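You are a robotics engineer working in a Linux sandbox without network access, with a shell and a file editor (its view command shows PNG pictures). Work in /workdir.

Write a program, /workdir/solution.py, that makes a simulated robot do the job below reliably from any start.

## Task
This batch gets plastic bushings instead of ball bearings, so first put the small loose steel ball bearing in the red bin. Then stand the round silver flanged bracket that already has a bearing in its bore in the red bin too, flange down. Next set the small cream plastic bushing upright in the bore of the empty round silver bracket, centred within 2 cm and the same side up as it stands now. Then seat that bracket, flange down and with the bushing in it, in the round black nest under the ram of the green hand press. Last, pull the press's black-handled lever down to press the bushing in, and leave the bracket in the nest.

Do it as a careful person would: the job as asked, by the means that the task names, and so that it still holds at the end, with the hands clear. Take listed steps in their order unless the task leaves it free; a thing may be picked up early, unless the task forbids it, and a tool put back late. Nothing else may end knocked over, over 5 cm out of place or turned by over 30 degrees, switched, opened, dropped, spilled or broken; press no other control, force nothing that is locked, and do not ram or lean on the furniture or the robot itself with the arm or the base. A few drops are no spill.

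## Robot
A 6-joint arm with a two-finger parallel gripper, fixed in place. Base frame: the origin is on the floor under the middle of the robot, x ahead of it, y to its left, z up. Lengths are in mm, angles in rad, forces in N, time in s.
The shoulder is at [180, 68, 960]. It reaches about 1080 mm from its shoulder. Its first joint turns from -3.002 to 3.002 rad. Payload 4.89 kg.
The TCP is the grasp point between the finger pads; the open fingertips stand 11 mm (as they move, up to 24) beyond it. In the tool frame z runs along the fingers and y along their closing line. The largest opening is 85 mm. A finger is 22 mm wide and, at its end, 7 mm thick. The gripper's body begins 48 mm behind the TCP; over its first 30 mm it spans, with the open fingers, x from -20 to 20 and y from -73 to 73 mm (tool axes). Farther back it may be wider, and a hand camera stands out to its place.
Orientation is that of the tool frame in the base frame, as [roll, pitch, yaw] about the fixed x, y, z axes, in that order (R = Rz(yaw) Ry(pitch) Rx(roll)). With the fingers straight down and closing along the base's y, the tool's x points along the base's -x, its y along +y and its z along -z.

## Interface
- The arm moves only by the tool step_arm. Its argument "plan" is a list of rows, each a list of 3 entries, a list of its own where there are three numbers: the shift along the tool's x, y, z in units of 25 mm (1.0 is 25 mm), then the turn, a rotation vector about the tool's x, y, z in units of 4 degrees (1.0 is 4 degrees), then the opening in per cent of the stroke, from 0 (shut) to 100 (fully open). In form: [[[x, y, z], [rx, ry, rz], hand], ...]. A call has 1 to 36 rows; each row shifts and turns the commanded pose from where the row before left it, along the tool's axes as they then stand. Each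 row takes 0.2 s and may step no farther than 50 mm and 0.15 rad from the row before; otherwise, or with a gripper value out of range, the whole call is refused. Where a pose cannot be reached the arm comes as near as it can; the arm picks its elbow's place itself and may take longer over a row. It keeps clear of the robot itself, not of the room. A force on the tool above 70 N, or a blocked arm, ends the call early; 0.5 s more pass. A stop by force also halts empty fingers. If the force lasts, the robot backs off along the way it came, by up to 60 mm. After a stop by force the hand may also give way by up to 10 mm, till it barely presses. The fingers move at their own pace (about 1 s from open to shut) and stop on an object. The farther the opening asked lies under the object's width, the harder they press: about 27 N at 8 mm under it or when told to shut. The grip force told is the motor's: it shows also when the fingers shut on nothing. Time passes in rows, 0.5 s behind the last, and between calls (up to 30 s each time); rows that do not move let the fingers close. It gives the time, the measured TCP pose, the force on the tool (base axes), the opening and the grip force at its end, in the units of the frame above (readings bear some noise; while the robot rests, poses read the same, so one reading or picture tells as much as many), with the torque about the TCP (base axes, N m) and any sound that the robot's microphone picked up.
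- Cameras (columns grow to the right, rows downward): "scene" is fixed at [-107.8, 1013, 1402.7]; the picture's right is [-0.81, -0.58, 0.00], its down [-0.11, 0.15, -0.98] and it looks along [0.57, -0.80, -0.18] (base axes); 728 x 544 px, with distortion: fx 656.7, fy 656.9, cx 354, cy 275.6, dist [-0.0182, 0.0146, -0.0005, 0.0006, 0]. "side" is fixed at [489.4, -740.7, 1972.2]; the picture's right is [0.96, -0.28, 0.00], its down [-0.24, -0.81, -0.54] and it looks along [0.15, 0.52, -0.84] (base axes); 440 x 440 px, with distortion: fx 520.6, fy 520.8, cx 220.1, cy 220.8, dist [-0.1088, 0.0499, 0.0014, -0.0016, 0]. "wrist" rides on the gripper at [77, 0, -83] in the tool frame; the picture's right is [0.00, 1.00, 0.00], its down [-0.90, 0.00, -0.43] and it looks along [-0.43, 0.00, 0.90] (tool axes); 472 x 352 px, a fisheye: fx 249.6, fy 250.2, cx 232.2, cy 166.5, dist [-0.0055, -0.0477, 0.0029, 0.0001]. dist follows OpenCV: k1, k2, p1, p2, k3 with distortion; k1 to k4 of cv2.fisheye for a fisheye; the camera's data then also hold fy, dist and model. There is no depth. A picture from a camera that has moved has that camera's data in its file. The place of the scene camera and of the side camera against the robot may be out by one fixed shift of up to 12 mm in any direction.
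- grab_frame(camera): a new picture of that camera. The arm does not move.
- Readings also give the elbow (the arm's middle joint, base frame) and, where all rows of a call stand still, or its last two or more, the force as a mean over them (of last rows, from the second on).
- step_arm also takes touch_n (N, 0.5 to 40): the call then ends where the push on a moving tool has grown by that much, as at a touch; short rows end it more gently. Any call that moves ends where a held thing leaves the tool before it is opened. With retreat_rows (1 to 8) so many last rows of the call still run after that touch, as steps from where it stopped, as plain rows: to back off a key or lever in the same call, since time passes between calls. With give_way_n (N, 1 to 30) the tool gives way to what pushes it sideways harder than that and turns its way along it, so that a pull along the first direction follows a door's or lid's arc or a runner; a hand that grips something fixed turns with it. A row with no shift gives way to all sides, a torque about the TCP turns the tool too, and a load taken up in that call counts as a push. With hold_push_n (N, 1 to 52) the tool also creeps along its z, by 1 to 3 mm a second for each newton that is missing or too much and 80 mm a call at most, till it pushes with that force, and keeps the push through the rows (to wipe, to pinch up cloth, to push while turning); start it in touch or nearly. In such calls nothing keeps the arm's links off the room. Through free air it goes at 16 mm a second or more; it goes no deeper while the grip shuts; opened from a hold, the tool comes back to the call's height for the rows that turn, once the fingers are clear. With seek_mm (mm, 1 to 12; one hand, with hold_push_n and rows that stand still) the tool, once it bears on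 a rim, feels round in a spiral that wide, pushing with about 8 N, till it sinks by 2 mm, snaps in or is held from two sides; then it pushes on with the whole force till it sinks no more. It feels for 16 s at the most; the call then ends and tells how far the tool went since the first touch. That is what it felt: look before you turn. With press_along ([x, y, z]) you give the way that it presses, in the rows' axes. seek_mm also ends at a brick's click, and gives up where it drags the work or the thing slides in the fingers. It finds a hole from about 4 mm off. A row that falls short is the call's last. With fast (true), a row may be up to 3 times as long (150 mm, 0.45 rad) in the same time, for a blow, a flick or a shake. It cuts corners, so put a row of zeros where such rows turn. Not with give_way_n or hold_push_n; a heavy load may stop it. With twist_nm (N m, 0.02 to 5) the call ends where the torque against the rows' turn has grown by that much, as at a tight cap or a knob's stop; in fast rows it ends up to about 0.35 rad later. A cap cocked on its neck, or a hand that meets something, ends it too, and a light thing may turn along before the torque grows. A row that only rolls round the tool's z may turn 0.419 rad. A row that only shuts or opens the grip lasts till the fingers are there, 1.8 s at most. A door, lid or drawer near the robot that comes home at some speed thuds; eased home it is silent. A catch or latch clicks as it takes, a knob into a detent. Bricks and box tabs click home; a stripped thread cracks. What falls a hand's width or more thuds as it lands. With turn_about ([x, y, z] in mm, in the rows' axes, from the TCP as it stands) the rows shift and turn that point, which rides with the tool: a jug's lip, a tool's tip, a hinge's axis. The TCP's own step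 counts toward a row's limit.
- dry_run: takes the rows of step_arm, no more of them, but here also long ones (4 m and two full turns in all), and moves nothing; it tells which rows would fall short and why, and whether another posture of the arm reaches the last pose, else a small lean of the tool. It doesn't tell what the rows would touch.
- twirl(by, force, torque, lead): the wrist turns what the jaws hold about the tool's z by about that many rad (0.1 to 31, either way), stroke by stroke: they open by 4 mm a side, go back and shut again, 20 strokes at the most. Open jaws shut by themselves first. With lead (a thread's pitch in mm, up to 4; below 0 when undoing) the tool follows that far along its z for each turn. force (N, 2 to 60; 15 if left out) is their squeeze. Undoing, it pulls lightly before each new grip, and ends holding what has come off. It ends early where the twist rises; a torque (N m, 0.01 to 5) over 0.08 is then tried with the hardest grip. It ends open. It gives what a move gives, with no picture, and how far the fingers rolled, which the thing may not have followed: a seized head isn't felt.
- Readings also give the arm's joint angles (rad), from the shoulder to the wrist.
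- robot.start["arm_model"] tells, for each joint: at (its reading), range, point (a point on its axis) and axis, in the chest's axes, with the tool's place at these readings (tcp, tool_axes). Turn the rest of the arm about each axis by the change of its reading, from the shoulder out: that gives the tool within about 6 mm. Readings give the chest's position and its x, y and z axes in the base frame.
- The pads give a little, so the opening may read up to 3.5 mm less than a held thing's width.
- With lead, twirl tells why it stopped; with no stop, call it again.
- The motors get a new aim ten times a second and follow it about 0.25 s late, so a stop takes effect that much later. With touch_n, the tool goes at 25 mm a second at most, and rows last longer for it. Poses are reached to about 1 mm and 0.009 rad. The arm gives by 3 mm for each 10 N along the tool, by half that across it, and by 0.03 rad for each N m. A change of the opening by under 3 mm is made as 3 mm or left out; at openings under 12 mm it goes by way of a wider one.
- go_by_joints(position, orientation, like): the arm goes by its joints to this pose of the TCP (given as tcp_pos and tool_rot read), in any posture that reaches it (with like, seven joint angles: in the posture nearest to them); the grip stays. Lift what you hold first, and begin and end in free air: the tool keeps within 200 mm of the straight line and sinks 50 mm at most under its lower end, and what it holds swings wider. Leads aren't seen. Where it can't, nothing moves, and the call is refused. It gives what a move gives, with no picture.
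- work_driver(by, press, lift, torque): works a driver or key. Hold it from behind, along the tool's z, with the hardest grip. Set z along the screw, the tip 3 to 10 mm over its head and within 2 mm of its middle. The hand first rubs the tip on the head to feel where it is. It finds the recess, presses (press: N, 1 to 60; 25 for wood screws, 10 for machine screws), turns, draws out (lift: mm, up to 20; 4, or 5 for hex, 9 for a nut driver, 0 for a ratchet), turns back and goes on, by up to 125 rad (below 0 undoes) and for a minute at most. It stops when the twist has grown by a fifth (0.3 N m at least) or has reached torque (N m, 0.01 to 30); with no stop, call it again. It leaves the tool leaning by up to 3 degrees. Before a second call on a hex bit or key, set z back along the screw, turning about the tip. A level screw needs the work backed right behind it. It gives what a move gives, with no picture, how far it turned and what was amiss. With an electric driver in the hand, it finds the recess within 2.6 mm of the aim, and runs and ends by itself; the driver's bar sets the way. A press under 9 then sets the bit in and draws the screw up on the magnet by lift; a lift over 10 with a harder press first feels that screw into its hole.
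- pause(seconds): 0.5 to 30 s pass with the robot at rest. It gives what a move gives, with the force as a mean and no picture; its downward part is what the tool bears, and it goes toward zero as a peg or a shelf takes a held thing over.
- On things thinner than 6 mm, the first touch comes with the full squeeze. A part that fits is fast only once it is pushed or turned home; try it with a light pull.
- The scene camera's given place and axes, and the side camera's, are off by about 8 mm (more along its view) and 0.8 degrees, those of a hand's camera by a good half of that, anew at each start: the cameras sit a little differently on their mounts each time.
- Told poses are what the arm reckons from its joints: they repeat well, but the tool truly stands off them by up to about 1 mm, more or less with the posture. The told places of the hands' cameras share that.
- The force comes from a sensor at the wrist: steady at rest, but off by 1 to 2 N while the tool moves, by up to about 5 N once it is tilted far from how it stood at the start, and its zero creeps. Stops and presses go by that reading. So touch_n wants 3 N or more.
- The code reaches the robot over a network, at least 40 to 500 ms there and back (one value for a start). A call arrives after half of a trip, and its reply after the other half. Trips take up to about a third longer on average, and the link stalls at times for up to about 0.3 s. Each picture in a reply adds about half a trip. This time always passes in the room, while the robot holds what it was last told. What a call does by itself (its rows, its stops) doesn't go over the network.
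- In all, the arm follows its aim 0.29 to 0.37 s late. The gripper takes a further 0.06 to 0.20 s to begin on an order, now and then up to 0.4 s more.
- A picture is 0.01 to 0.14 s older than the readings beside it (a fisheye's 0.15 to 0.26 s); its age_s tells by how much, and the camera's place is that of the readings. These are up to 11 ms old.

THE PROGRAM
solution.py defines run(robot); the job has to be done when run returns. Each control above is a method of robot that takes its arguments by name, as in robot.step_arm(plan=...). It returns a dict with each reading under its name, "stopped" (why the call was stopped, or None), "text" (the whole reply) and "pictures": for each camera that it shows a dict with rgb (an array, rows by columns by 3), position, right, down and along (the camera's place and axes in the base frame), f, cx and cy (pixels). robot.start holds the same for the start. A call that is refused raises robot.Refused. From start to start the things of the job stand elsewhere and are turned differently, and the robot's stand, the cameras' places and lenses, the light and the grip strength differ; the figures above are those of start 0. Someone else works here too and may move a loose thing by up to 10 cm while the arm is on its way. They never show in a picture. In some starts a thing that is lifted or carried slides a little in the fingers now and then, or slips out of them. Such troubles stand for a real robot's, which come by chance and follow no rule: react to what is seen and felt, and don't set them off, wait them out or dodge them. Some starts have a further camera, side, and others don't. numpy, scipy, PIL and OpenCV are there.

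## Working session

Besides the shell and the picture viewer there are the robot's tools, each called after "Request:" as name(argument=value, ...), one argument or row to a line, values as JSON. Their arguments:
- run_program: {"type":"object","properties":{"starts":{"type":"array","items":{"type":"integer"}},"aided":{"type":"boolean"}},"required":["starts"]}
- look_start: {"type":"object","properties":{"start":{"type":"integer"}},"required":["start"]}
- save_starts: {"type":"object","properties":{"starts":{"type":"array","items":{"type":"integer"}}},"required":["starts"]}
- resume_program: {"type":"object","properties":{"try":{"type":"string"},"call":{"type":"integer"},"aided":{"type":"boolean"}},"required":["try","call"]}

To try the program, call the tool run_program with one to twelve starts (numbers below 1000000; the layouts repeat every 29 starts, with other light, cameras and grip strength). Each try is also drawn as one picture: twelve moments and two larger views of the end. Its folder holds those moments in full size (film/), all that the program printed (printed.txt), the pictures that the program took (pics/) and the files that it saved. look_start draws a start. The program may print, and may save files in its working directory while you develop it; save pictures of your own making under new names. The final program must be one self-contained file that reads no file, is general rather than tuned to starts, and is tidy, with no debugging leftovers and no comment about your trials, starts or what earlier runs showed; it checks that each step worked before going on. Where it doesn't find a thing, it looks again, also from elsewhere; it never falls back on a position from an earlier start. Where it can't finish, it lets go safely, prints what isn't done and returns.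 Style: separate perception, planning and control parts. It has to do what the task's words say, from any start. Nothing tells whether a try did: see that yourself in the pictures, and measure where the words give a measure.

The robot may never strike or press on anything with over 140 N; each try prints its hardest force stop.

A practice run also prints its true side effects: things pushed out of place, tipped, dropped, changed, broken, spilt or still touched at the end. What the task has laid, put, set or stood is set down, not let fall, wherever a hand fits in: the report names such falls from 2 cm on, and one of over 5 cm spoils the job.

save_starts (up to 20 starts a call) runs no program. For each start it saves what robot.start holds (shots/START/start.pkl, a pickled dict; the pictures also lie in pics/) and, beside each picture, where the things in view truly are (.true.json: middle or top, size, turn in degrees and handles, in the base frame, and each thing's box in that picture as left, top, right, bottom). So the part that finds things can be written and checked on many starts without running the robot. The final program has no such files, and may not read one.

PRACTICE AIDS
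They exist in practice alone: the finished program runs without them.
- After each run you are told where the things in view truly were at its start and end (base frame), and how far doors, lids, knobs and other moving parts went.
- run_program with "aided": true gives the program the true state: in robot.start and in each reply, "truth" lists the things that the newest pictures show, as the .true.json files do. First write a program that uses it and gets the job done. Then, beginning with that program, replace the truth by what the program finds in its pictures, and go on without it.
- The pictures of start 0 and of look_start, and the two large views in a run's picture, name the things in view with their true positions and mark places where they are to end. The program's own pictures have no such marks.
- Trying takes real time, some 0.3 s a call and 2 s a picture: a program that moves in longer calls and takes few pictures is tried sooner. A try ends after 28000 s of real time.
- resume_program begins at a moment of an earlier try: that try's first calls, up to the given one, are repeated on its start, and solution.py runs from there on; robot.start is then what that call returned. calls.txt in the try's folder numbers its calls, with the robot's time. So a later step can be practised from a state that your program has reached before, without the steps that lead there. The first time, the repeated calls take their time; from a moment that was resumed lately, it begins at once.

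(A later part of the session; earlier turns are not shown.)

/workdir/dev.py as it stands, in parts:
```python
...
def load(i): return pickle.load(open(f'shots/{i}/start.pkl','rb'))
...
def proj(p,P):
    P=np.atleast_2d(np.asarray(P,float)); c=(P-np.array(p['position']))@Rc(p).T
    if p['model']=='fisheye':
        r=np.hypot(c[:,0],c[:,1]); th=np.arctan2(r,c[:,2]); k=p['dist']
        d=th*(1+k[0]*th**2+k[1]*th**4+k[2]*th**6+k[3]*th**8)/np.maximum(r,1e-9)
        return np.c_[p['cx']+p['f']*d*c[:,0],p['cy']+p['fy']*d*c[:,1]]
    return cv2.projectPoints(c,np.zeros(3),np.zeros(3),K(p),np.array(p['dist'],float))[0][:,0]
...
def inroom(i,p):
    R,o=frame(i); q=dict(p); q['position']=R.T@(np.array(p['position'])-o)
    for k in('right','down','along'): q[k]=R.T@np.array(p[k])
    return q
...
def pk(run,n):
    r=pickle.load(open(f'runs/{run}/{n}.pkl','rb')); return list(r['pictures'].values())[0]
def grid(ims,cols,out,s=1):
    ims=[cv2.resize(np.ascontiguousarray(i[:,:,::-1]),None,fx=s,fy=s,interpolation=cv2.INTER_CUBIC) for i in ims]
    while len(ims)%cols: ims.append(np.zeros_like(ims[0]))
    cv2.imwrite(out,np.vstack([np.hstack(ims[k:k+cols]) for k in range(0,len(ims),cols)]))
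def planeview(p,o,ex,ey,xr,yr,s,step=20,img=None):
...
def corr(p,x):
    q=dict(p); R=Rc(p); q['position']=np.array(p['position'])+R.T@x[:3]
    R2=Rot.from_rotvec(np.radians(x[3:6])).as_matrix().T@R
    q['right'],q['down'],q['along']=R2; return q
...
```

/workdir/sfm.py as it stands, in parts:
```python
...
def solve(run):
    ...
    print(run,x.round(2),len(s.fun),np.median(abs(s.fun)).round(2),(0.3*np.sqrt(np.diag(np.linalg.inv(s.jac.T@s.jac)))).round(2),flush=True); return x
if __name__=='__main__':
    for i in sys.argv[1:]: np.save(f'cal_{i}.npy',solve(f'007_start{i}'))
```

View /workdir/v/a.png

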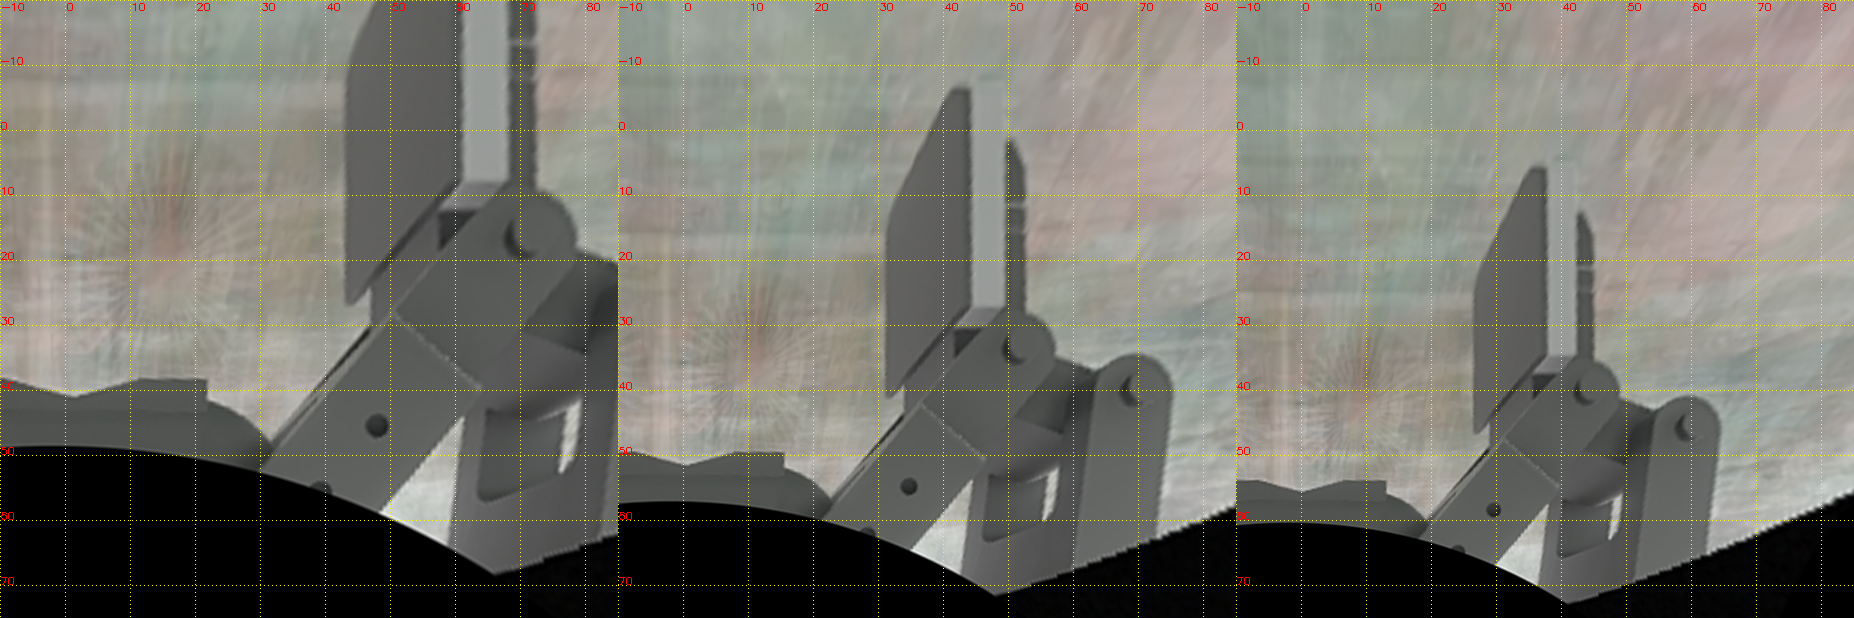

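```bash
cd /workdir; cat > fing.py <<'E'
from dev import *
from scipy.optimize import least_squares
np.set_printoptions(suppress=True,precision=2,linewidth=150)
C0=np.array([76.85,0,-82.97])
def nominal(p):
    q=dict(p); q['position']=C0; q['right']=np.array([0,1.,0]); q['down']=np.array([-.9027,0,-.4304]); q['along']=np.array([-.4304,0,.9027]); return q
def lift(xp,y,z,x): P=np.array([xp,y,z]); return C0+(P-C0)*(x-C0[0])/(xp-C0[0])
# dark side is to the right of A->B on the +y finger (sign fixed below)
S=np.array([
 [[-11,43,-24],[-11,43,4]],
 [[-6,43,10.4],[5,43,10.4]],
 [lift(11,52.6,-9,6.5),lift(11,52.6,-26,6.5)],
 [lift(11,75.2,-43,13.5),lift(11,73.5,-58,13.5)],
 [lift(11,67,-34.9,13),lift(11,70.5,-34.5,13)],
 [[19.5,38.5,-56.5],[19.5,33,-63.5]],
 [lift(-11,35,-44,-15),lift(-11,45,-32,-15)],
 [lift(-11,12.5,-38.3,8),lift(-11,20.5,-38.3,8)],
 [lift(-11,3,-40.7,8),lift(-11,10,-38.8,8)],
 [lift(11,52.8,-28.6,17),lift(11,56,-31.2,17)],
],float)
def pts(S):
    t=np.linspace(0,1,6)[None,:,None]; A=(S[:,:1]*(1-t)+S[:,1:]*t).reshape(-1,3); D=np.repeat(S[:,1]-S[:,0],6,0); D=D/np.linalg.norm(D,axis=1,keepdims=True)*.3
    m=np.array([1,-1,1]); return np.r_[A,A*m],np.r_[D,-D*m]
def px(p,x,S):
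    A,D=pts(S); q=corr(p,x); u=proj(q,A); t=proj(q,A+D)-u; t/=np.linalg.norm(t,axis=1,keepdims=True); return u,np.c_[t[:,1],-t[:,0]]
def edges(g,u,n,reach):
    s=np.arange(-reach-1,reach+1.01,.5); P=(u[:,None]+s[None,:,None]*n[:,None]).astype(np.float32)
    pr=cv2.remap(g,P[...,0],P[...,1],cv2.INTER_CUBIC,borderMode=cv2.BORDER_REPLICATE); d=(pr[:,2:]-pr[:,:-2]); s=s[1:-1]
    k=d[:,1:-1].argmax(1)+1; i=np.arange(len(k)); a,b,c=d[i,k-1],d[i,k],d[i,k+1]
    o=s[k]+.25*np.clip((a-c)/np.minimum(a-2*b+c,-1e-6),-1,1); ok=(b>=a)&(b>=c)&(u[:,1]<349)
    return u+o[:,None]*n,np.clip(b/0.04,0,1)*ok
def gray(im): return cv2.GaussianBlur(np.log(im.astype(np.float32).mean(2)+25),(0,0),.8)
def coarse(p,g,S):
    gx,gy=cv2.Sobel(g,cv2.CV_32F,1,0)/8,cv2.Sobel(g,cv2.CV_32F,0,1)/8; best=(-1e9,)
    for z in np.arange(-9,9.1,1.5):
      for x in np.arange(-9,9.1,.75):
        for y in np.arange(-9,9.1,.75):
            v=np.array([x,y,z,0,0,0]); u,n=px(p,v,S); i=np.clip(u.round().astype(int),0,[471,351])
            sc=np.clip(gx[i[:,1],i[:,0]]*n[:,0]+gy[i[:,1],i[:,0]]*n[:,1],-.06,.06).sum()
            if sc>best[0]: best=(sc,v)
    return best[1]
PR=np.array([4,4,4,.35,.35,.35])
def refine(p,g,x,S,x0=np.zeros(6),sd=PR,reaches=(4,2.5,1.5)):
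    for r in reaches:
        u,n=px(p,x,S); e,w=edges(g,u,n,r)
        f=lambda x:np.r_[w*((px(p,x,S)[0]-e)*n).sum(1)/.3,(x-x0)/sd]
        s=least_squares(f,x,loss='soft_l1'); x=s.x
    return x,(e,n,w),s
if __name__=='__main__':
    D=[]
    for i in (1,6,19,29,8,11):
        V=[pk(f'007_start{i}','c%02d'%k) for k in range(17)]; p=nominal(V[0]); g=gray(np.mean([v['rgb'] for v in V],0)); x=np.load(f'cal_{i}.npy')
        D.append([i,p,g,x.copy(),x,np.array([.3,.4,.3,.07,.07,.05])])
    for i in range(40):
        if i in (1,6,19,29,8,11): continue
        p=nominal(load(i)['pictures']['wrist']); g=gray(p['rgb']); D.append([i,p,g,coarse(p,g,S),np.zeros(6),PR])
    S0=S.copy()
    for it in range(3):
        O=[]
        for d in D:
            d[3],o,s=refine(d[1],d[2],d[3],S,d[4],d[5]); O.append(o)
        def f(v):
            Sx=v[:S.size].reshape(S.shape); X=v[S.size:].reshape(-1,6)
            return np.concatenate([np.r_[w*((px(d[1],x,Sx)[0]-e)*n).sum(1)/.3,(x-d[4])/d[5]] for d,x,(e,n,w) in zip(D,X,O)]+[(Sx-S0).ravel()/3])
        from scipy.sparse import lil_matrix
        m=len(S)*12+6; sp=lil_matrix((m*len(D)+S.size,S.size+6*len(D)),dtype=int); sp[:,:S.size]=1
        for k in range(len(D)): sp[k*m:(k+1)*m,S.size+6*k:S.size+6*k+6]=1
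        v=np.r_[S.ravel(),np.concatenate([d[3] for d in D])]
        from scipy.optimize._numdiff import approx_derivative,group_columns
        gr=group_columns(sp)
        for k in range(5):
            r=f(v); J=approx_derivative(f,v,method='2-point',abs_step=1e-4,sparsity=(sp,gr)).toarray(); w=1/(1+r**2/2); v=v-np.linalg.solve(J.T@(J*w[:,None]),J.T@(w*r))
        S=v[:S.size].reshape(S.shape)
        for d,x in zip(D,v[S.size:].reshape(-1,6)): d[3]=x
        R=f(v)[:m*len(D)].reshape(len(D),m)[:,:-6]*.3
        print(it,np.sqrt((R**2).mean()),np.sqrt((R**2).reshape(len(D),2,-1,6).mean((0,1,3))))
    print(S.round(2).tolist()); np.save('S.npy',S); pickle.dump({d[0]:d[3] for d in D},open('cals.pkl','wb'))
    X=np.array([d[3] for d in D]); print(X.mean(0),X.std(0),abs(X).max(0)); print(np.sqrt((R**2).mean(1)))
    for d in D[:6]:
        x,o,s=refine(d[1],d[2],d[3],S); p=nominal(load(d[0])['pictures']['wrist']); x1=refine(p,gray(p['rgb']),x,S)[0]
        print(d[0],d[4],x-d[4],x1-d[4])
        print('   px err',[ (proj(corr(p,x),P)-proj(corr(p,d[4]),P))[0].round(2) for P in ([0,0,30],[0,0,80],[0,0,300])])
    ims=[]
    for d in D[4:10]:
        im=cv2.resize((255*(d[1]['rgb']/255)**.6).astype(np.uint8),None,fx=2,fy=2); u,n=px(d[1],d[3],S)
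        for a,b in zip(u,n): cv2.line(im,tuple((a*2+.5).round().astype(int)),tuple((a*2+.5+b*5).round().astype(int)),(255,0,0))
        ims.append(im[370:])
    grid(ims,2,'v/a.png')
E
time python3 fing.py
```

```text
0 0.425279563435922 [0.38 0.36 0.38 0.39 0.53 0.27 0.52 0.45 0.36 0.53]
1 0.40356108127842144 [0.34 0.33 0.38 0.35 0.45 0.28 0.61 0.36 0.3  0.51]
2 0.43028644735231913 [0.31 0.37 0.4  0.3  0.41 0.24 0.6  0.35 0.61 0.54]
[[[-11.0, 42.59, -23.74], [-10.46, 42.37, 4.76]], [[-5.99, 42.49, 10.38], [4.55, 42.19, 9.79]], [[7.48, 55.29, -4.01], [7.29, 55.52, -22.27]], [[11.97, 70.94, -64.79], [11.14, 69.95, -78.03]], [[9.99, 65.37, -34.25], [15.17, 71.07, -36.64]], [[17.17, 36.08, -59.67], [16.61, 32.1, -64.42]], [[-9.26, 35.78, -41.92], [-4.58, 45.42, -30.33]], [[9.81, 11.84, -48.75], [11.0, 17.2, -49.26]], [[10.34, 0.86, -50.73], [10.12, 6.38, -49.35]], [[11.59, 56.3, -32.08], [12.78, 56.91, -35.03]]]
[ 1.16 -0.04 -1.51 -0.06  0.05  0.11] [3.92 3.65 4.84 0.68 0.76 0.65] [15.02  8.27 11.87  2.71  3.6   3.06]
[0.34 0.46 0.43 0.32 0.33 0.41 0.4  0.42 0.29 0.36 0.37 0.4  0.34 0.47 0.33 0.5  0.46 0.56 0.35 0.42 0.42 0.44 0.38 0.44 0.48 0.41 0.39 0.51 0.46
 0.4  0.57 0.42 0.37 0.52 0.34 0.49 0.45 0.33 0.66 0.48]
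1 [ 6.07  0.91 -0.4  -0.08 -0.   -0.2 ] [-0.6  -1.13  0.28 -0.25  0.17 -0.  ] [-0.55 -0.98  0.3  -0.26  0.08 -0.09]
   px err [array([0.35, 1.03]), array([0.08, 0.47]), array([-0.34, -0.43])]
6 [-1.71  0.39 -2.27 -0.02  0.06 -0.15] [-0.15 -0.52 -0.27 -0.24  0.    0.06] [-0.29 -0.6  -0.07 -0.46  0.02  0.03]
   px err [array([ 0.3 , -0.21]), array([ 0.2 , -0.34]), array([ 0.03, -0.69])]
19 [ 1.18 -0.07 -6.23  0.18  0.73 -0.08] [-0.68 -0.77  0.28 -0.43  0.15 -0.  ] [-0.5  -0.65  0.31 -0.49  0.09  0.07]
   px err [array([ 0.52, -0.45]), array([ 0.24, -0.83]), array([-0.22, -1.43])]
29 [ 4.06 -0.97  4.13  0.1  -0.06  0.04] [-0.72  0.89 -0.3   0.11  0.11 -0.13] [-0.85  0.82 -0.09 -0.05  0.17 -0.07]
   px err [array([ 0.8 , -1.28]), array([ 0.55, -0.8 ]), array([ 0.14, -0.05])]
8 [-1.94  3.55  4.33 -0.21  0.16 -0.01] [-0.63  0.23  0.27  0.14  0.15 -0.11] [-0.63  0.42  0.21  0.28  0.24  0.07]
   px err [array([0.48, 0.22]), array([0.25, 0.25]), array([-0.11,  0.4 ])]
11 [ 4.84  1.   -3.77 -0.55  0.17  0.26] [-0.12 -0.27  0.1  -0.19  0.1  -0.11] [-0.24  0.38 -0.26  0.33  0.1  -0.3 ]
   px err [array([-0.28, -0.34]), array([-0.27, -0.48]), array([-0.23, -0.69])]
real	0m45.376s
user	0m46.285s
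sys	0m0.322s
```

View /workdir/v/a.png

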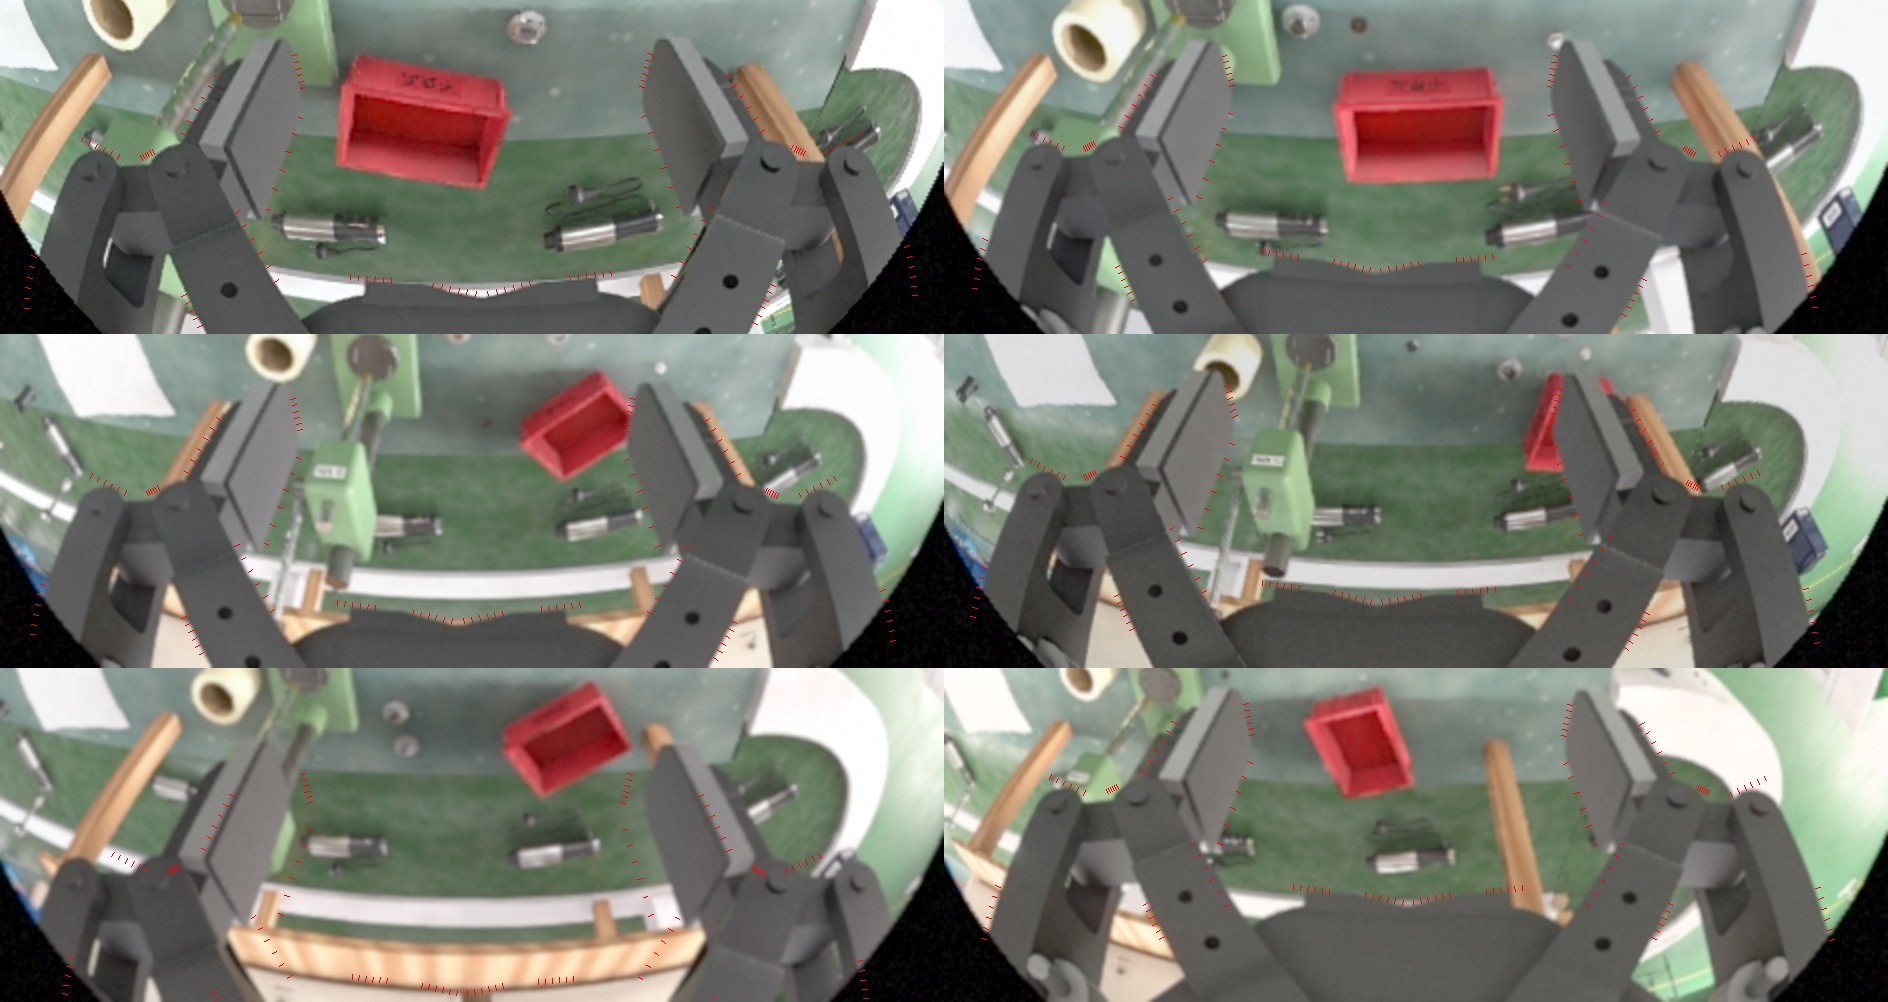

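```bash
cd /workdir; cat > fing2.py <<'E'
from fing import *
from scipy.sparse import lil_matrix
from scipy.optimize._numdiff import approx_derivative,group_columns
def build(D,S):
    S0=S.copy(); T=S0[:,1]-S0[:,0]; T/=np.linalg.norm(T,axis=1,keepdims=True)
    for it in range(4):
        O=[]
        for d in D:
            d[3],o,s=refine(d[1],d[2],d[3],S,d[4],d[5],reaches=(2.5,1.5) if it else (3,)); O.append(o)
        def f(v):
            Sx=v[:S.size].reshape(S.shape); X=v[S.size:].reshape(-1,6); dS=Sx-S0
            return np.concatenate([np.r_[w*((px(d[1],x,Sx)[0]-e)*n).sum(1)/.3,(x-d[4])/d[5]] for d,x,(e,n,w) in zip(D,X,O)]+[dS.ravel()/4,(dS*T[:,None]).sum(2).ravel()/.02,(dS[:,1]-dS[:,0])[:,0]/.3])
        m=len(S)*12+6; v=np.r_[S.ravel(),np.concatenate([d[3] for d in D])]; N=len(f(v))
        sp=lil_matrix((N,len(v)),dtype=int); sp[:,:S.size]=1
        for k in range(len(D)): sp[k*m:(k+1)*m,S.size+6*k:S.size+6*k+6]=1
        gr=group_columns(sp); edge=np.zeros(N,bool); edge[:m*len(D)]=np.tile(np.arange(m)<m-6,len(D))
        for k in range(5):
            r=f(v); J=approx_derivative(f,v,method='2-point',abs_step=1e-4,sparsity=(sp,gr)).toarray(); w=np.where(edge,1/(1+r**2/2),1); v=v-np.linalg.solve(J.T@(J*w[:,None]),J.T@(w*r))
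        S=v[:S.size].reshape(S.shape)
        for d,x in zip(D,v[S.size:].reshape(-1,6)): d[3]=x
        R=f(v)[:m*len(D)].reshape(len(D),m)[:,:-6]*.3
        print(it,np.sqrt((R**2).mean()),np.sqrt((R**2).reshape(len(D),2,-1,6).mean((0,1,3))), np.mean([o[2] for o in O],0).reshape(2,-1,6).mean((0,2)))
    print(S.round(1).tolist()); print(np.sqrt((R**2).mean(1))); return S
def draw(D,S):
    ims=[]
    for d in D:
        im=cv2.resize(np.clip((np.exp(d[2])-25)*2,0,255).astype(np.uint8),None,fx=2,fy=2); im=np.dstack([im]*3); u,n=px(d[1],d[3],S)
        for a,b in zip(u,n): cv2.line(im,tuple((a*2+.5).round().astype(int)),tuple((a*2+.5+b*5).round().astype(int)),(255,0,0))
        ims.append(im[370:])
    grid(ims,2,'v/a.png')
if __name__=='__main__':
    D=[]
    for i in (1,6,19,29,8,11):
        V=[pk(f'007_start{i}','c%02d'%k) for k in range(17)]; p=nominal(V[0]); g=gray(np.mean([v['rgb'] for v in V],0)); x=np.load(f'cal_{i}.npy')
        D.append([i,p,g,x.copy(),x,np.array([.3,.4,.3,.07,.07,.05])])
    draw(D,S); import shutil; shutil.copy('v/a.png','v/b.png')
    S=build(D,S); np.save('S.npy',S); draw(D,S)
    for d in D:
        x,o,s=refine(d[1],d[2],d[3],S); p=d[1]
        print(d[0],d[4],x-d[4],'   px err',[ (proj(corr(p,x),P)-proj(corr(p,d[4]),P))[0].round(2) for P in ([0,0,30],[0,0,80],[0,0,300])])
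E
time python3 fing2.py
```

```text
0 0.2522655748731116 [0.47 0.13 0.15 0.12 0.27 0.21 0.28 0.23 0.08 0.33] [0.93 1.   1.   0.97 1.   0.88 0.59 0.95 0.86 0.92]
1 0.21326833676184365 [0.29 0.17 0.19 0.12 0.21 0.23 0.2  0.29 0.09 0.26] [0.97 1.   1.   1.   0.86 0.96 0.59 0.9  1.   1.  ]
2 0.21543867687047996 [0.28 0.16 0.19 0.13 0.22 0.24 0.21 0.28 0.11 0.26] [0.97 1.   1.   1.   1.   0.94 0.59 0.89 1.   1.  ]
3 0.22686764084120353 [0.28 0.17 0.19 0.12 0.24 0.25 0.27 0.3  0.09 0.25] [0.97 1.   1.   1.   1.   0.94 0.59 0.9  1.   1.  ]
[[[-9.7, 42.1, -24.0], [-9.7, 42.1, 4.0]], [[-6.0, 42.2, 9.5], [5.0, 42.1, 9.6]], [[7.4, 55.3, -3.9], [7.4, 55.4, -22.1]], [[12.2, 72.9, -44.6], [12.2, 71.1, -59.0]], [[11.3, 64.8, -35.4], [11.3, 68.2, -34.4]], [[16.8, 38.7, -56.7], [16.7, 32.9, -63.5]], [[-12.0, 36.1, -41.8], [-12.0, 46.7, -29.4]], [[9.8, 9.8, -48.7], [9.8, 16.1, -48.7]], [[9.7, 2.4, -50.1], [9.7, 7.9, -48.7]], [[12.4, 51.7, -29.0], [12.5, 54.5, -31.5]]]
[0.22 0.21 0.16 0.26 0.27 0.23]
1 [ 6.07  0.91 -0.4  -0.08 -0.   -0.2 ] [-0.56 -0.92  0.28 -0.17  0.14  0.01]    px err [array([0.41, 1.03]), array([0.14, 0.55]), array([-0.26, -0.2 ])]
6 [-1.71  0.39 -2.27 -0.02  0.06 -0.15] [-0.16 -0.14 -0.29 -0.05  0.01  0.03]    px err [array([ 0.27, -0.03]), array([ 0.18, -0.01]), array([ 0.05, -0.07])]
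19 [ 1.18 -0.07 -6.23  0.18  0.73 -0.08] [-0.66 -0.13  0.08 -0.01  0.15  0.01]    px err [array([0.5, 0.2]), array([0.22, 0.13]), array([-0.24,  0.02])]
29 [ 4.06 -0.97  4.13  0.1  -0.06  0.04] [-0.54  0.89 -0.25  0.08  0.06 -0.04]    px err [array([ 0.76, -1.4 ]), array([ 0.53, -0.93]), array([ 0.16, -0.19])]
8 [-1.94  3.55  4.33 -0.21  0.16 -0.01] [-0.52  0.06  0.26  0.01  0.08 -0.06]    px err [array([0.59, 0.01]), array([ 0.38, -0.03]), array([ 0.06, -0.02])]
11 [ 4.84  1.   -3.77 -0.55  0.17  0.26] [-0.04  0.11 -0.04  0.05  0.05 -0.05]    px err [array([-0.19,  0.01]), array([-0.17,  0.07]), array([-0.15,  0.16])]
real	0m2.000s
user	0m3.377s
sys	0m0.108s
```

View /workdir/v/a.png

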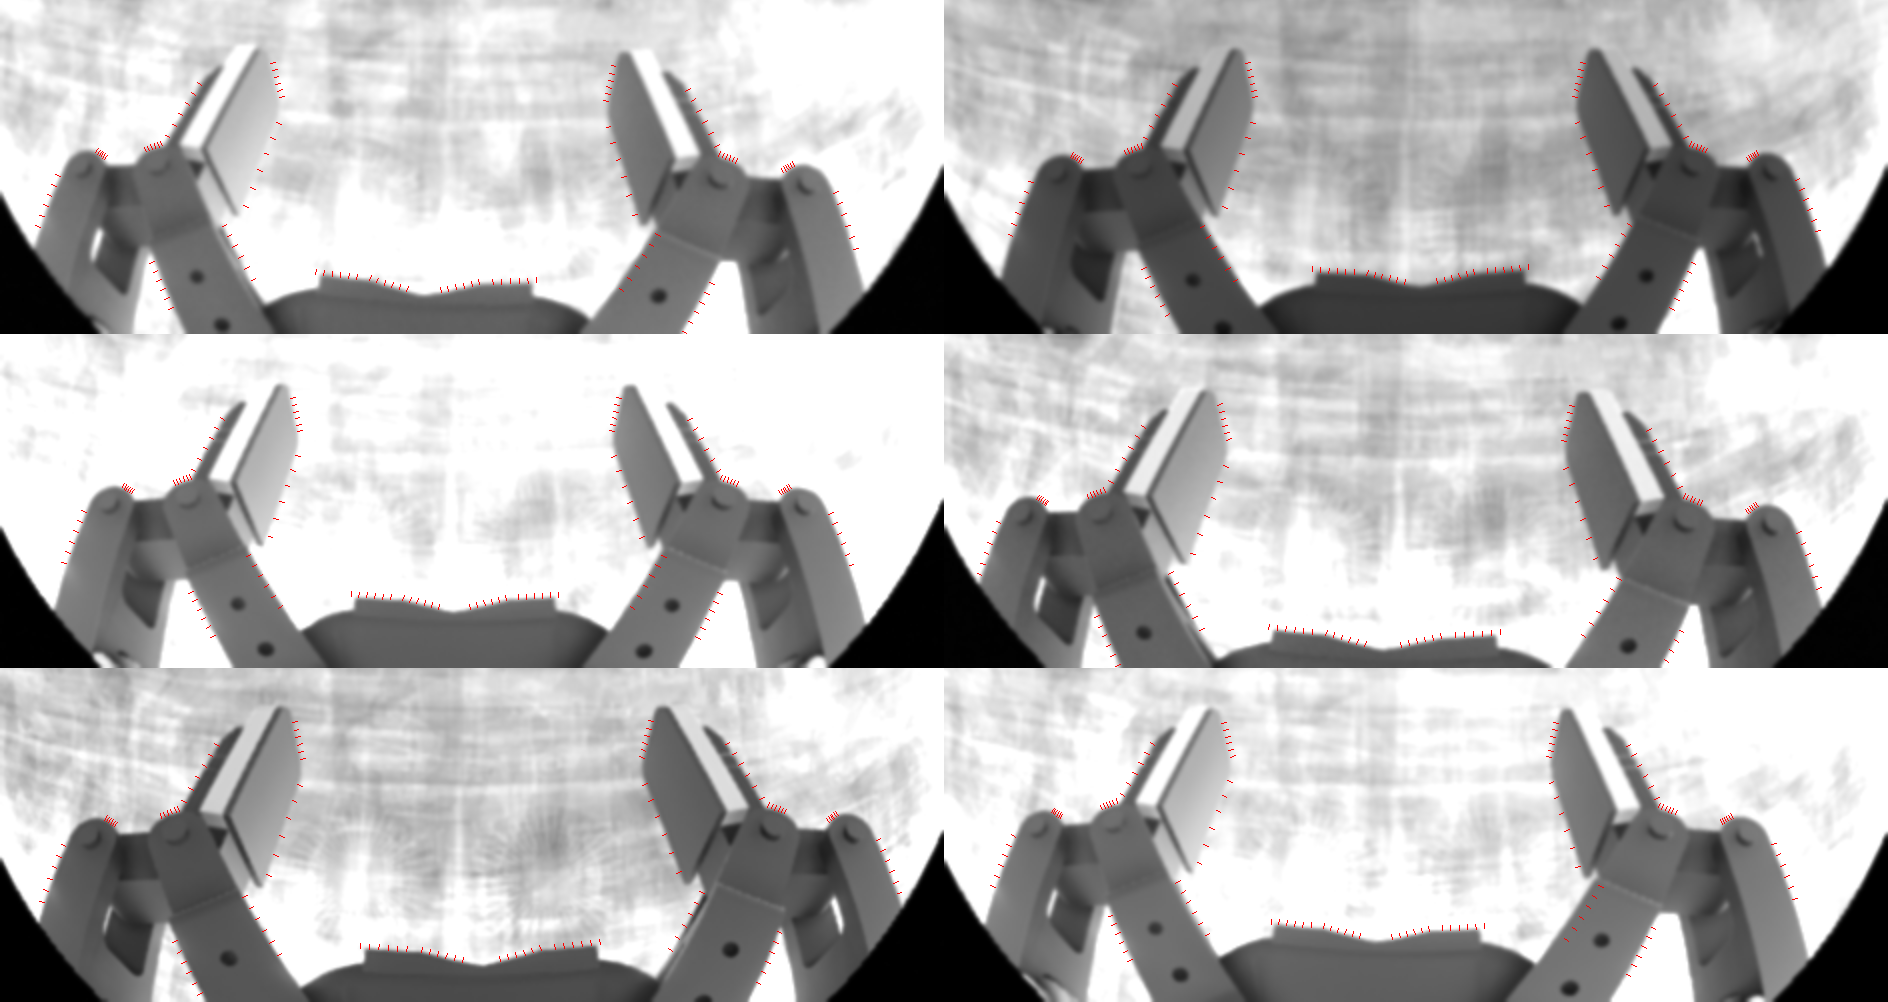

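```bash
cd /workdir; cat >> dev.py <<'E'
def cv(i,k): return inroom(i,corr(pk(f'007_start{i}','c%02d'%k),np.load(f'cal_{i}.npy')))
def gam(im,g=.7): return (255*(im/255.)**g).astype(np.uint8)
E
python3 - <<'E'
from dev import *
i=8
def pv(k,o,ex,ey,xr,yr,s,st): p=cv(i,k); return planeview(p,o,ex,ey,xr,yr,s,st,gam(p['rgb']))
a=[pv(6,[0,0,782],[0,1,0],[1,0,0],(-110,110),(-110,150),2.8,20),pv(8,[0,0,782],[0,1,0],[1,0,0],(-110,110),(-110,150),2.8,20),pv(9,[0,0,800],[0,1,0],[1,0,0],(-110,110),(-110,150),2.8,20)]
b=[pv(4,[0,0,1000],[0,-1,0],[0,0,-1],(-110,110),(-10,250),2.8,20),pv(9,[0,0,1000],[1,0,0],[0,0,-1],(-80,140),(-10,250),2.8,20),pv(5,[0,0,1000],[1,0,0],[0,0,-1],(-80,140),(-10,250),2.8,20)]
grid(a+b,3,'v/a.png')
E
```

```text
(no output)
```

View /workdir/v/a.png

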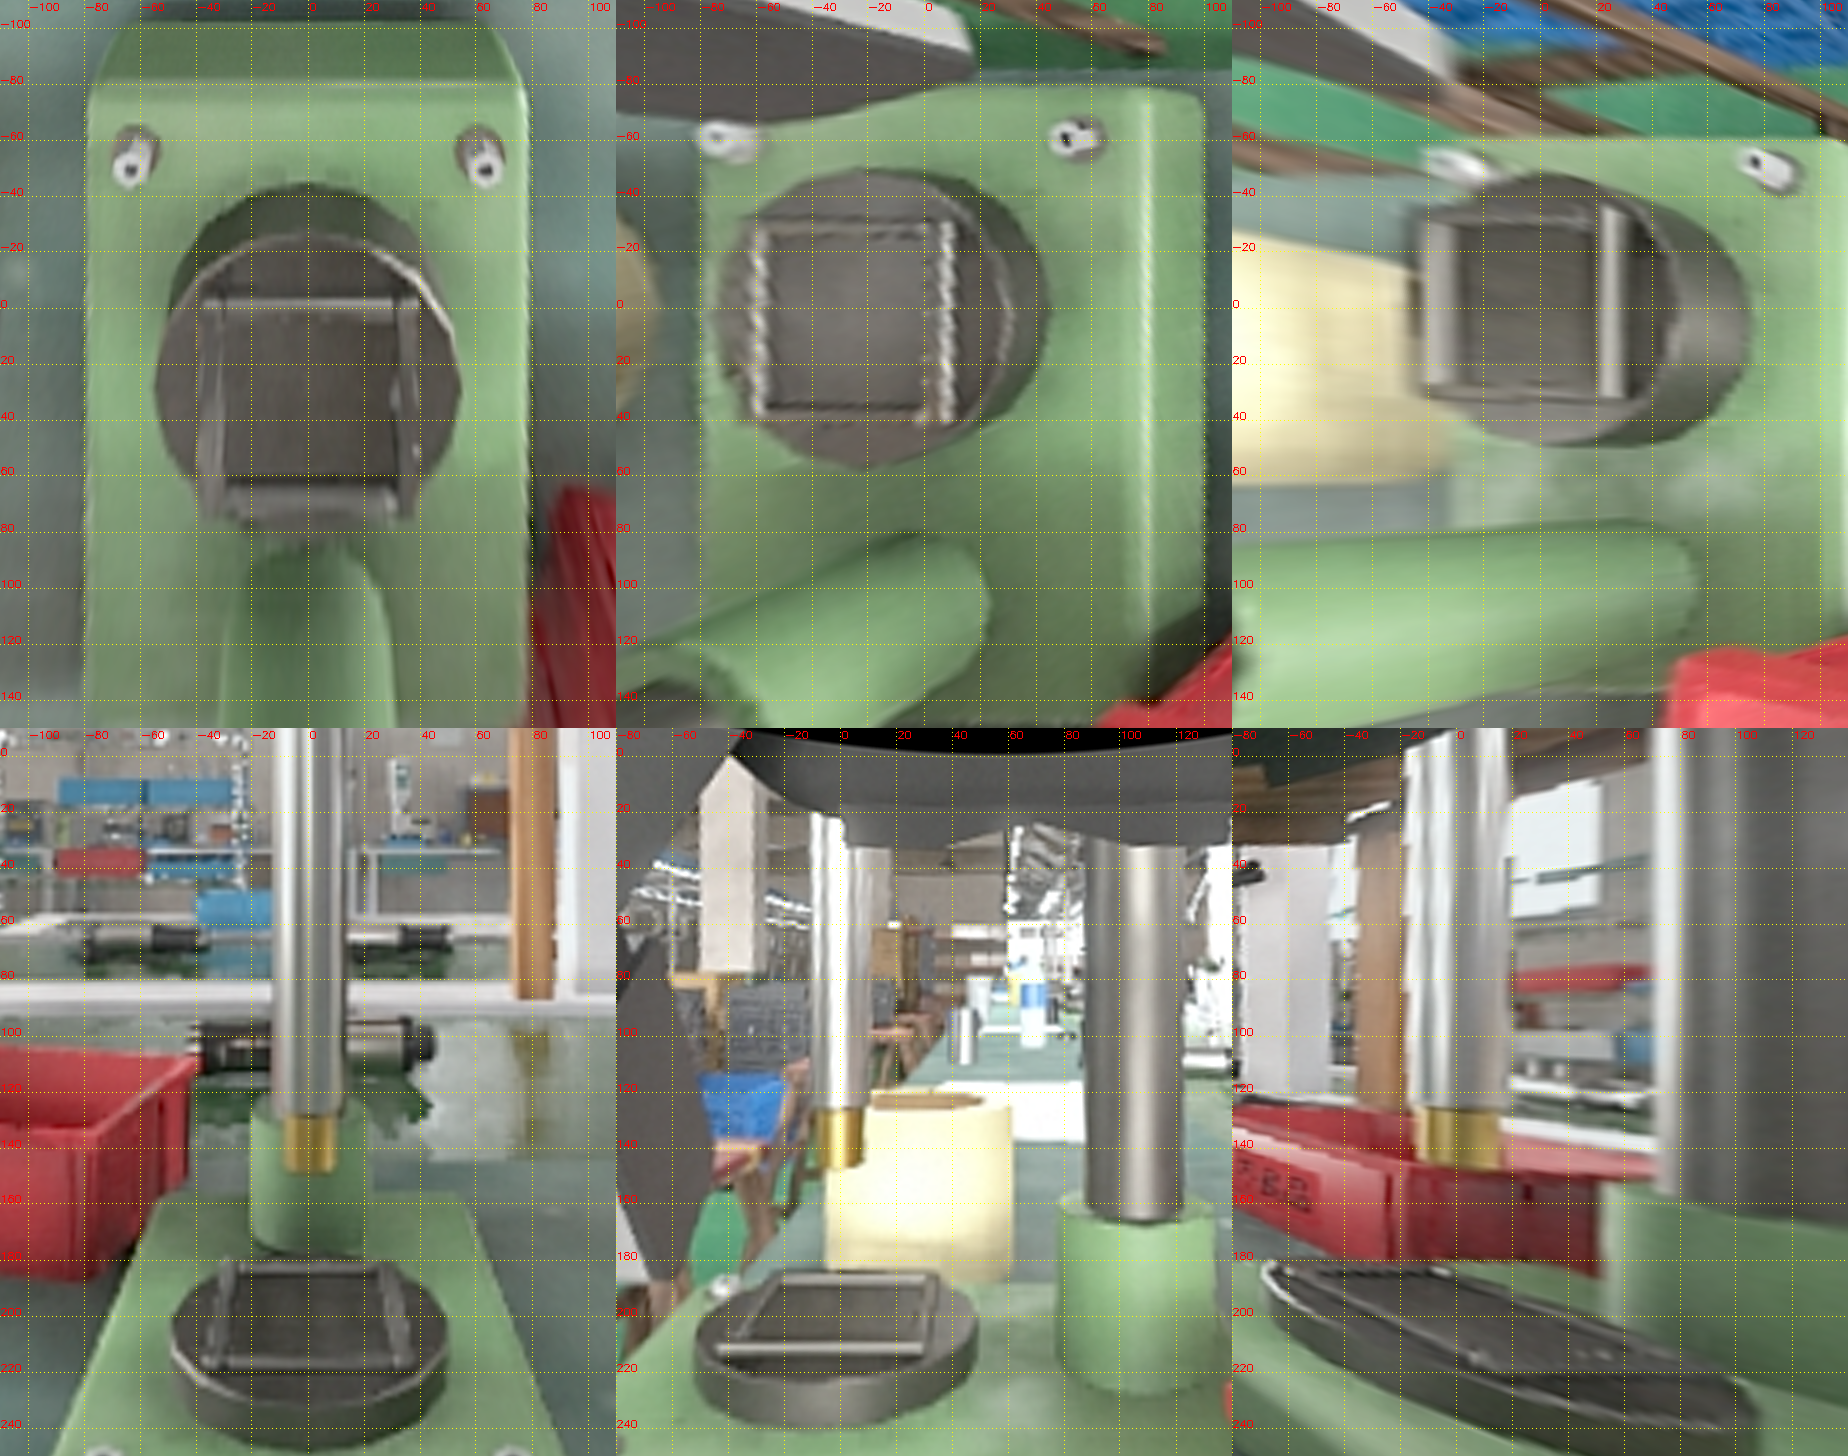

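```bash
cd /workdir; python3 - <<'E'
from dev import *
i=8
def pv(k,o,ex,ey,xr,yr,s,st,i=8): p=cv(i,k); return planeview(p,o,ex,ey,xr,yr,s,st,gam(p['rgb']))
def sc(k,o,ex,ey,xr,yr,s,st): p=inroom(k,load(k)['pictures']['scene']); return planeview(p,o,ex,ey,xr,yr,s,st,gam(p['rgb']))
a=[pv(3,[-25,0,1400],[0,-1,0],[0,0,-1],(-150,150),(-50,400),2,50),pv(2,[0,35,1400],[1,0,0],[0,0,-1],(-80,220),(-50,400),2,50),pv(9,[0,80,1100],[1,0,0],[0,0,-1],(-100,200),(-50,400),2,50)]
grid(a,3,'v/a.png')
b=[pv(k,[140,0,1400],[0,-1,0],[0,0,-1],(-900,500),(-400,700),.62,100,i) for k,i in((2,8),(2,11))]
grid(b,2,'v/b.png')
# shelf front edges by line triangulation: scan u for photo-consistency
P=[cv(8,k) for k in (1,2,3,4)]
for p in P:
    c=p['position']; zs=np.arange(1150,1600,.5); g=[]
    for v in (c[1]+60,):
        uv=proj(p,np.c_[np.full(len(zs),140),np.full(len(zs),v),zs]).astype(np.float32); col=cv2.remap(p['rgb'],uv[:,:1],uv[:,1:],cv2.INTER_LINEAR)[:,0].astype(float)
        d=np.linalg.norm(col[4:]-col[:-4],axis=1); pk_=[(zs[j+2],col[max(j-4,0)].astype(int).tolist()) for j in range(6,len(d)-6) if d[j]==d[j-6:j+7].max() and d[j]>18]
        print(c.round(),pk_)
E
```

```text
[-307.  248. 1206.] [(np.float64(1169.5), [77, 51, 48]), (np.float64(1173.5), [133, 136, 136]), (np.float64(1179.0), [52, 67, 78]), (np.float64(1184.5), [91, 81, 88]), (np.float64(1197.0), [59, 116, 151]), (np.float64(1208.0), [120, 113, 104]), (np.float64(1226.0), [37, 24, 14]), (np.float64(1259.0), [54, 40, 24]), (np.float64(1276.0), [97, 64, 42]), (np.float64(1353.0), [200, 198, 184]), (np.float64(1408.0), [18, 22, 19])]
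[-291.  398. 1243.] [(np.float64(1167.0), [150, 150, 152]), (np.float64(1172.0), [25, 26, 26]), (np.float64(1172.5), [16, 16, 17]), (np.float64(1183.0), [86, 81, 74]), (np.float64(1197.5), [114, 32, 33]), (np.float64(1208.0), [101, 114, 113]), (np.float64(1213.0), [54, 60, 59]), (np.float64(1216.5), [127, 132, 134]), (np.float64(1229.0), [46, 96, 128]), (np.float64(1246.5), [34, 21, 11]), (np.float64(1256.5), [63, 50, 33]), (np.float64(1257.0), [66, 51, 33]), (np.float64(1277.5), [121, 85, 59]), (np.float64(1369.5), [174, 165, 150]), (np.float64(1375.5), [84, 81, 76]), (np.float64(1406.5), [29, 24, 22]), (np.float64(1439.0), [210, 209, 197]), (np.float64(1445.0), [86, 81, 73]), (np.float64(1467.0), [105, 103, 102]), (np.float64(1473.5), [163, 163, 161]), (np.float64(1484.5), [128, 125, 119]), (np.float64(1496.5), [178, 178, 178]), (np.float64(1517.5), [122, 122, 120]), (np.float64(1527.5), [77, 84, 79]), (np.float64(1540.0), [225, 231, 234])]
[-291.   -2. 1243.] [(np.float64(1164.0), [79, 92, 99]), (np.float64(1171.0), [74, 76, 75]), (np.float64(1182.5), [102, 102, 100]), (np.float64(1191.0), [64, 126, 163]), (np.float64(1205.0), [61, 64, 60]), (np.float64(1215.5), [73, 76, 74]), (np.float64(1230.0), [66, 126, 164]), (np.float64(1247.5), [45, 31, 21]), (np.float64(1254.0), [81, 65, 47]), (np.float64(1275.0), [155, 115, 83]), (np.float64(1292.5), [162, 150, 136]), (np.float64(1300.0), [168, 160, 153]), (np.float64(1382.0), [173, 166, 152]), (np.float64(1388.0), [73, 50, 45]), (np.float64(1395.5), [104, 68, 66]), (np.float64(1446.5), [184, 180, 164]), (np.float64(1452.5), [234, 234, 215]), (np.float64(1474.5), [128, 127, 123]), (np.float64(1483.5), [109, 109, 105]), (np.float64(1519.0), [133, 132, 131]), (np.float64(1528.5), [125, 129, 124]), (np.float64(1539.0), [199, 200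, 198]), (np.float64(1560.0), [228, 231, 227]), (np.float64(1570.5), [156, 157, 152]), (np.float64(1576.5), [118, 119, 115]), (np.float64(1582.0), [142, 144, 139]), (np.float64(1590.0), [201, 201, 194])]
[-325.   -1.  978.] [(np.float64(1275.5), [52, 33, 16]), (np.float64(1276.0), [57, 36, 18]), (np.float64(1284.0), [105, 77, 57])]
```

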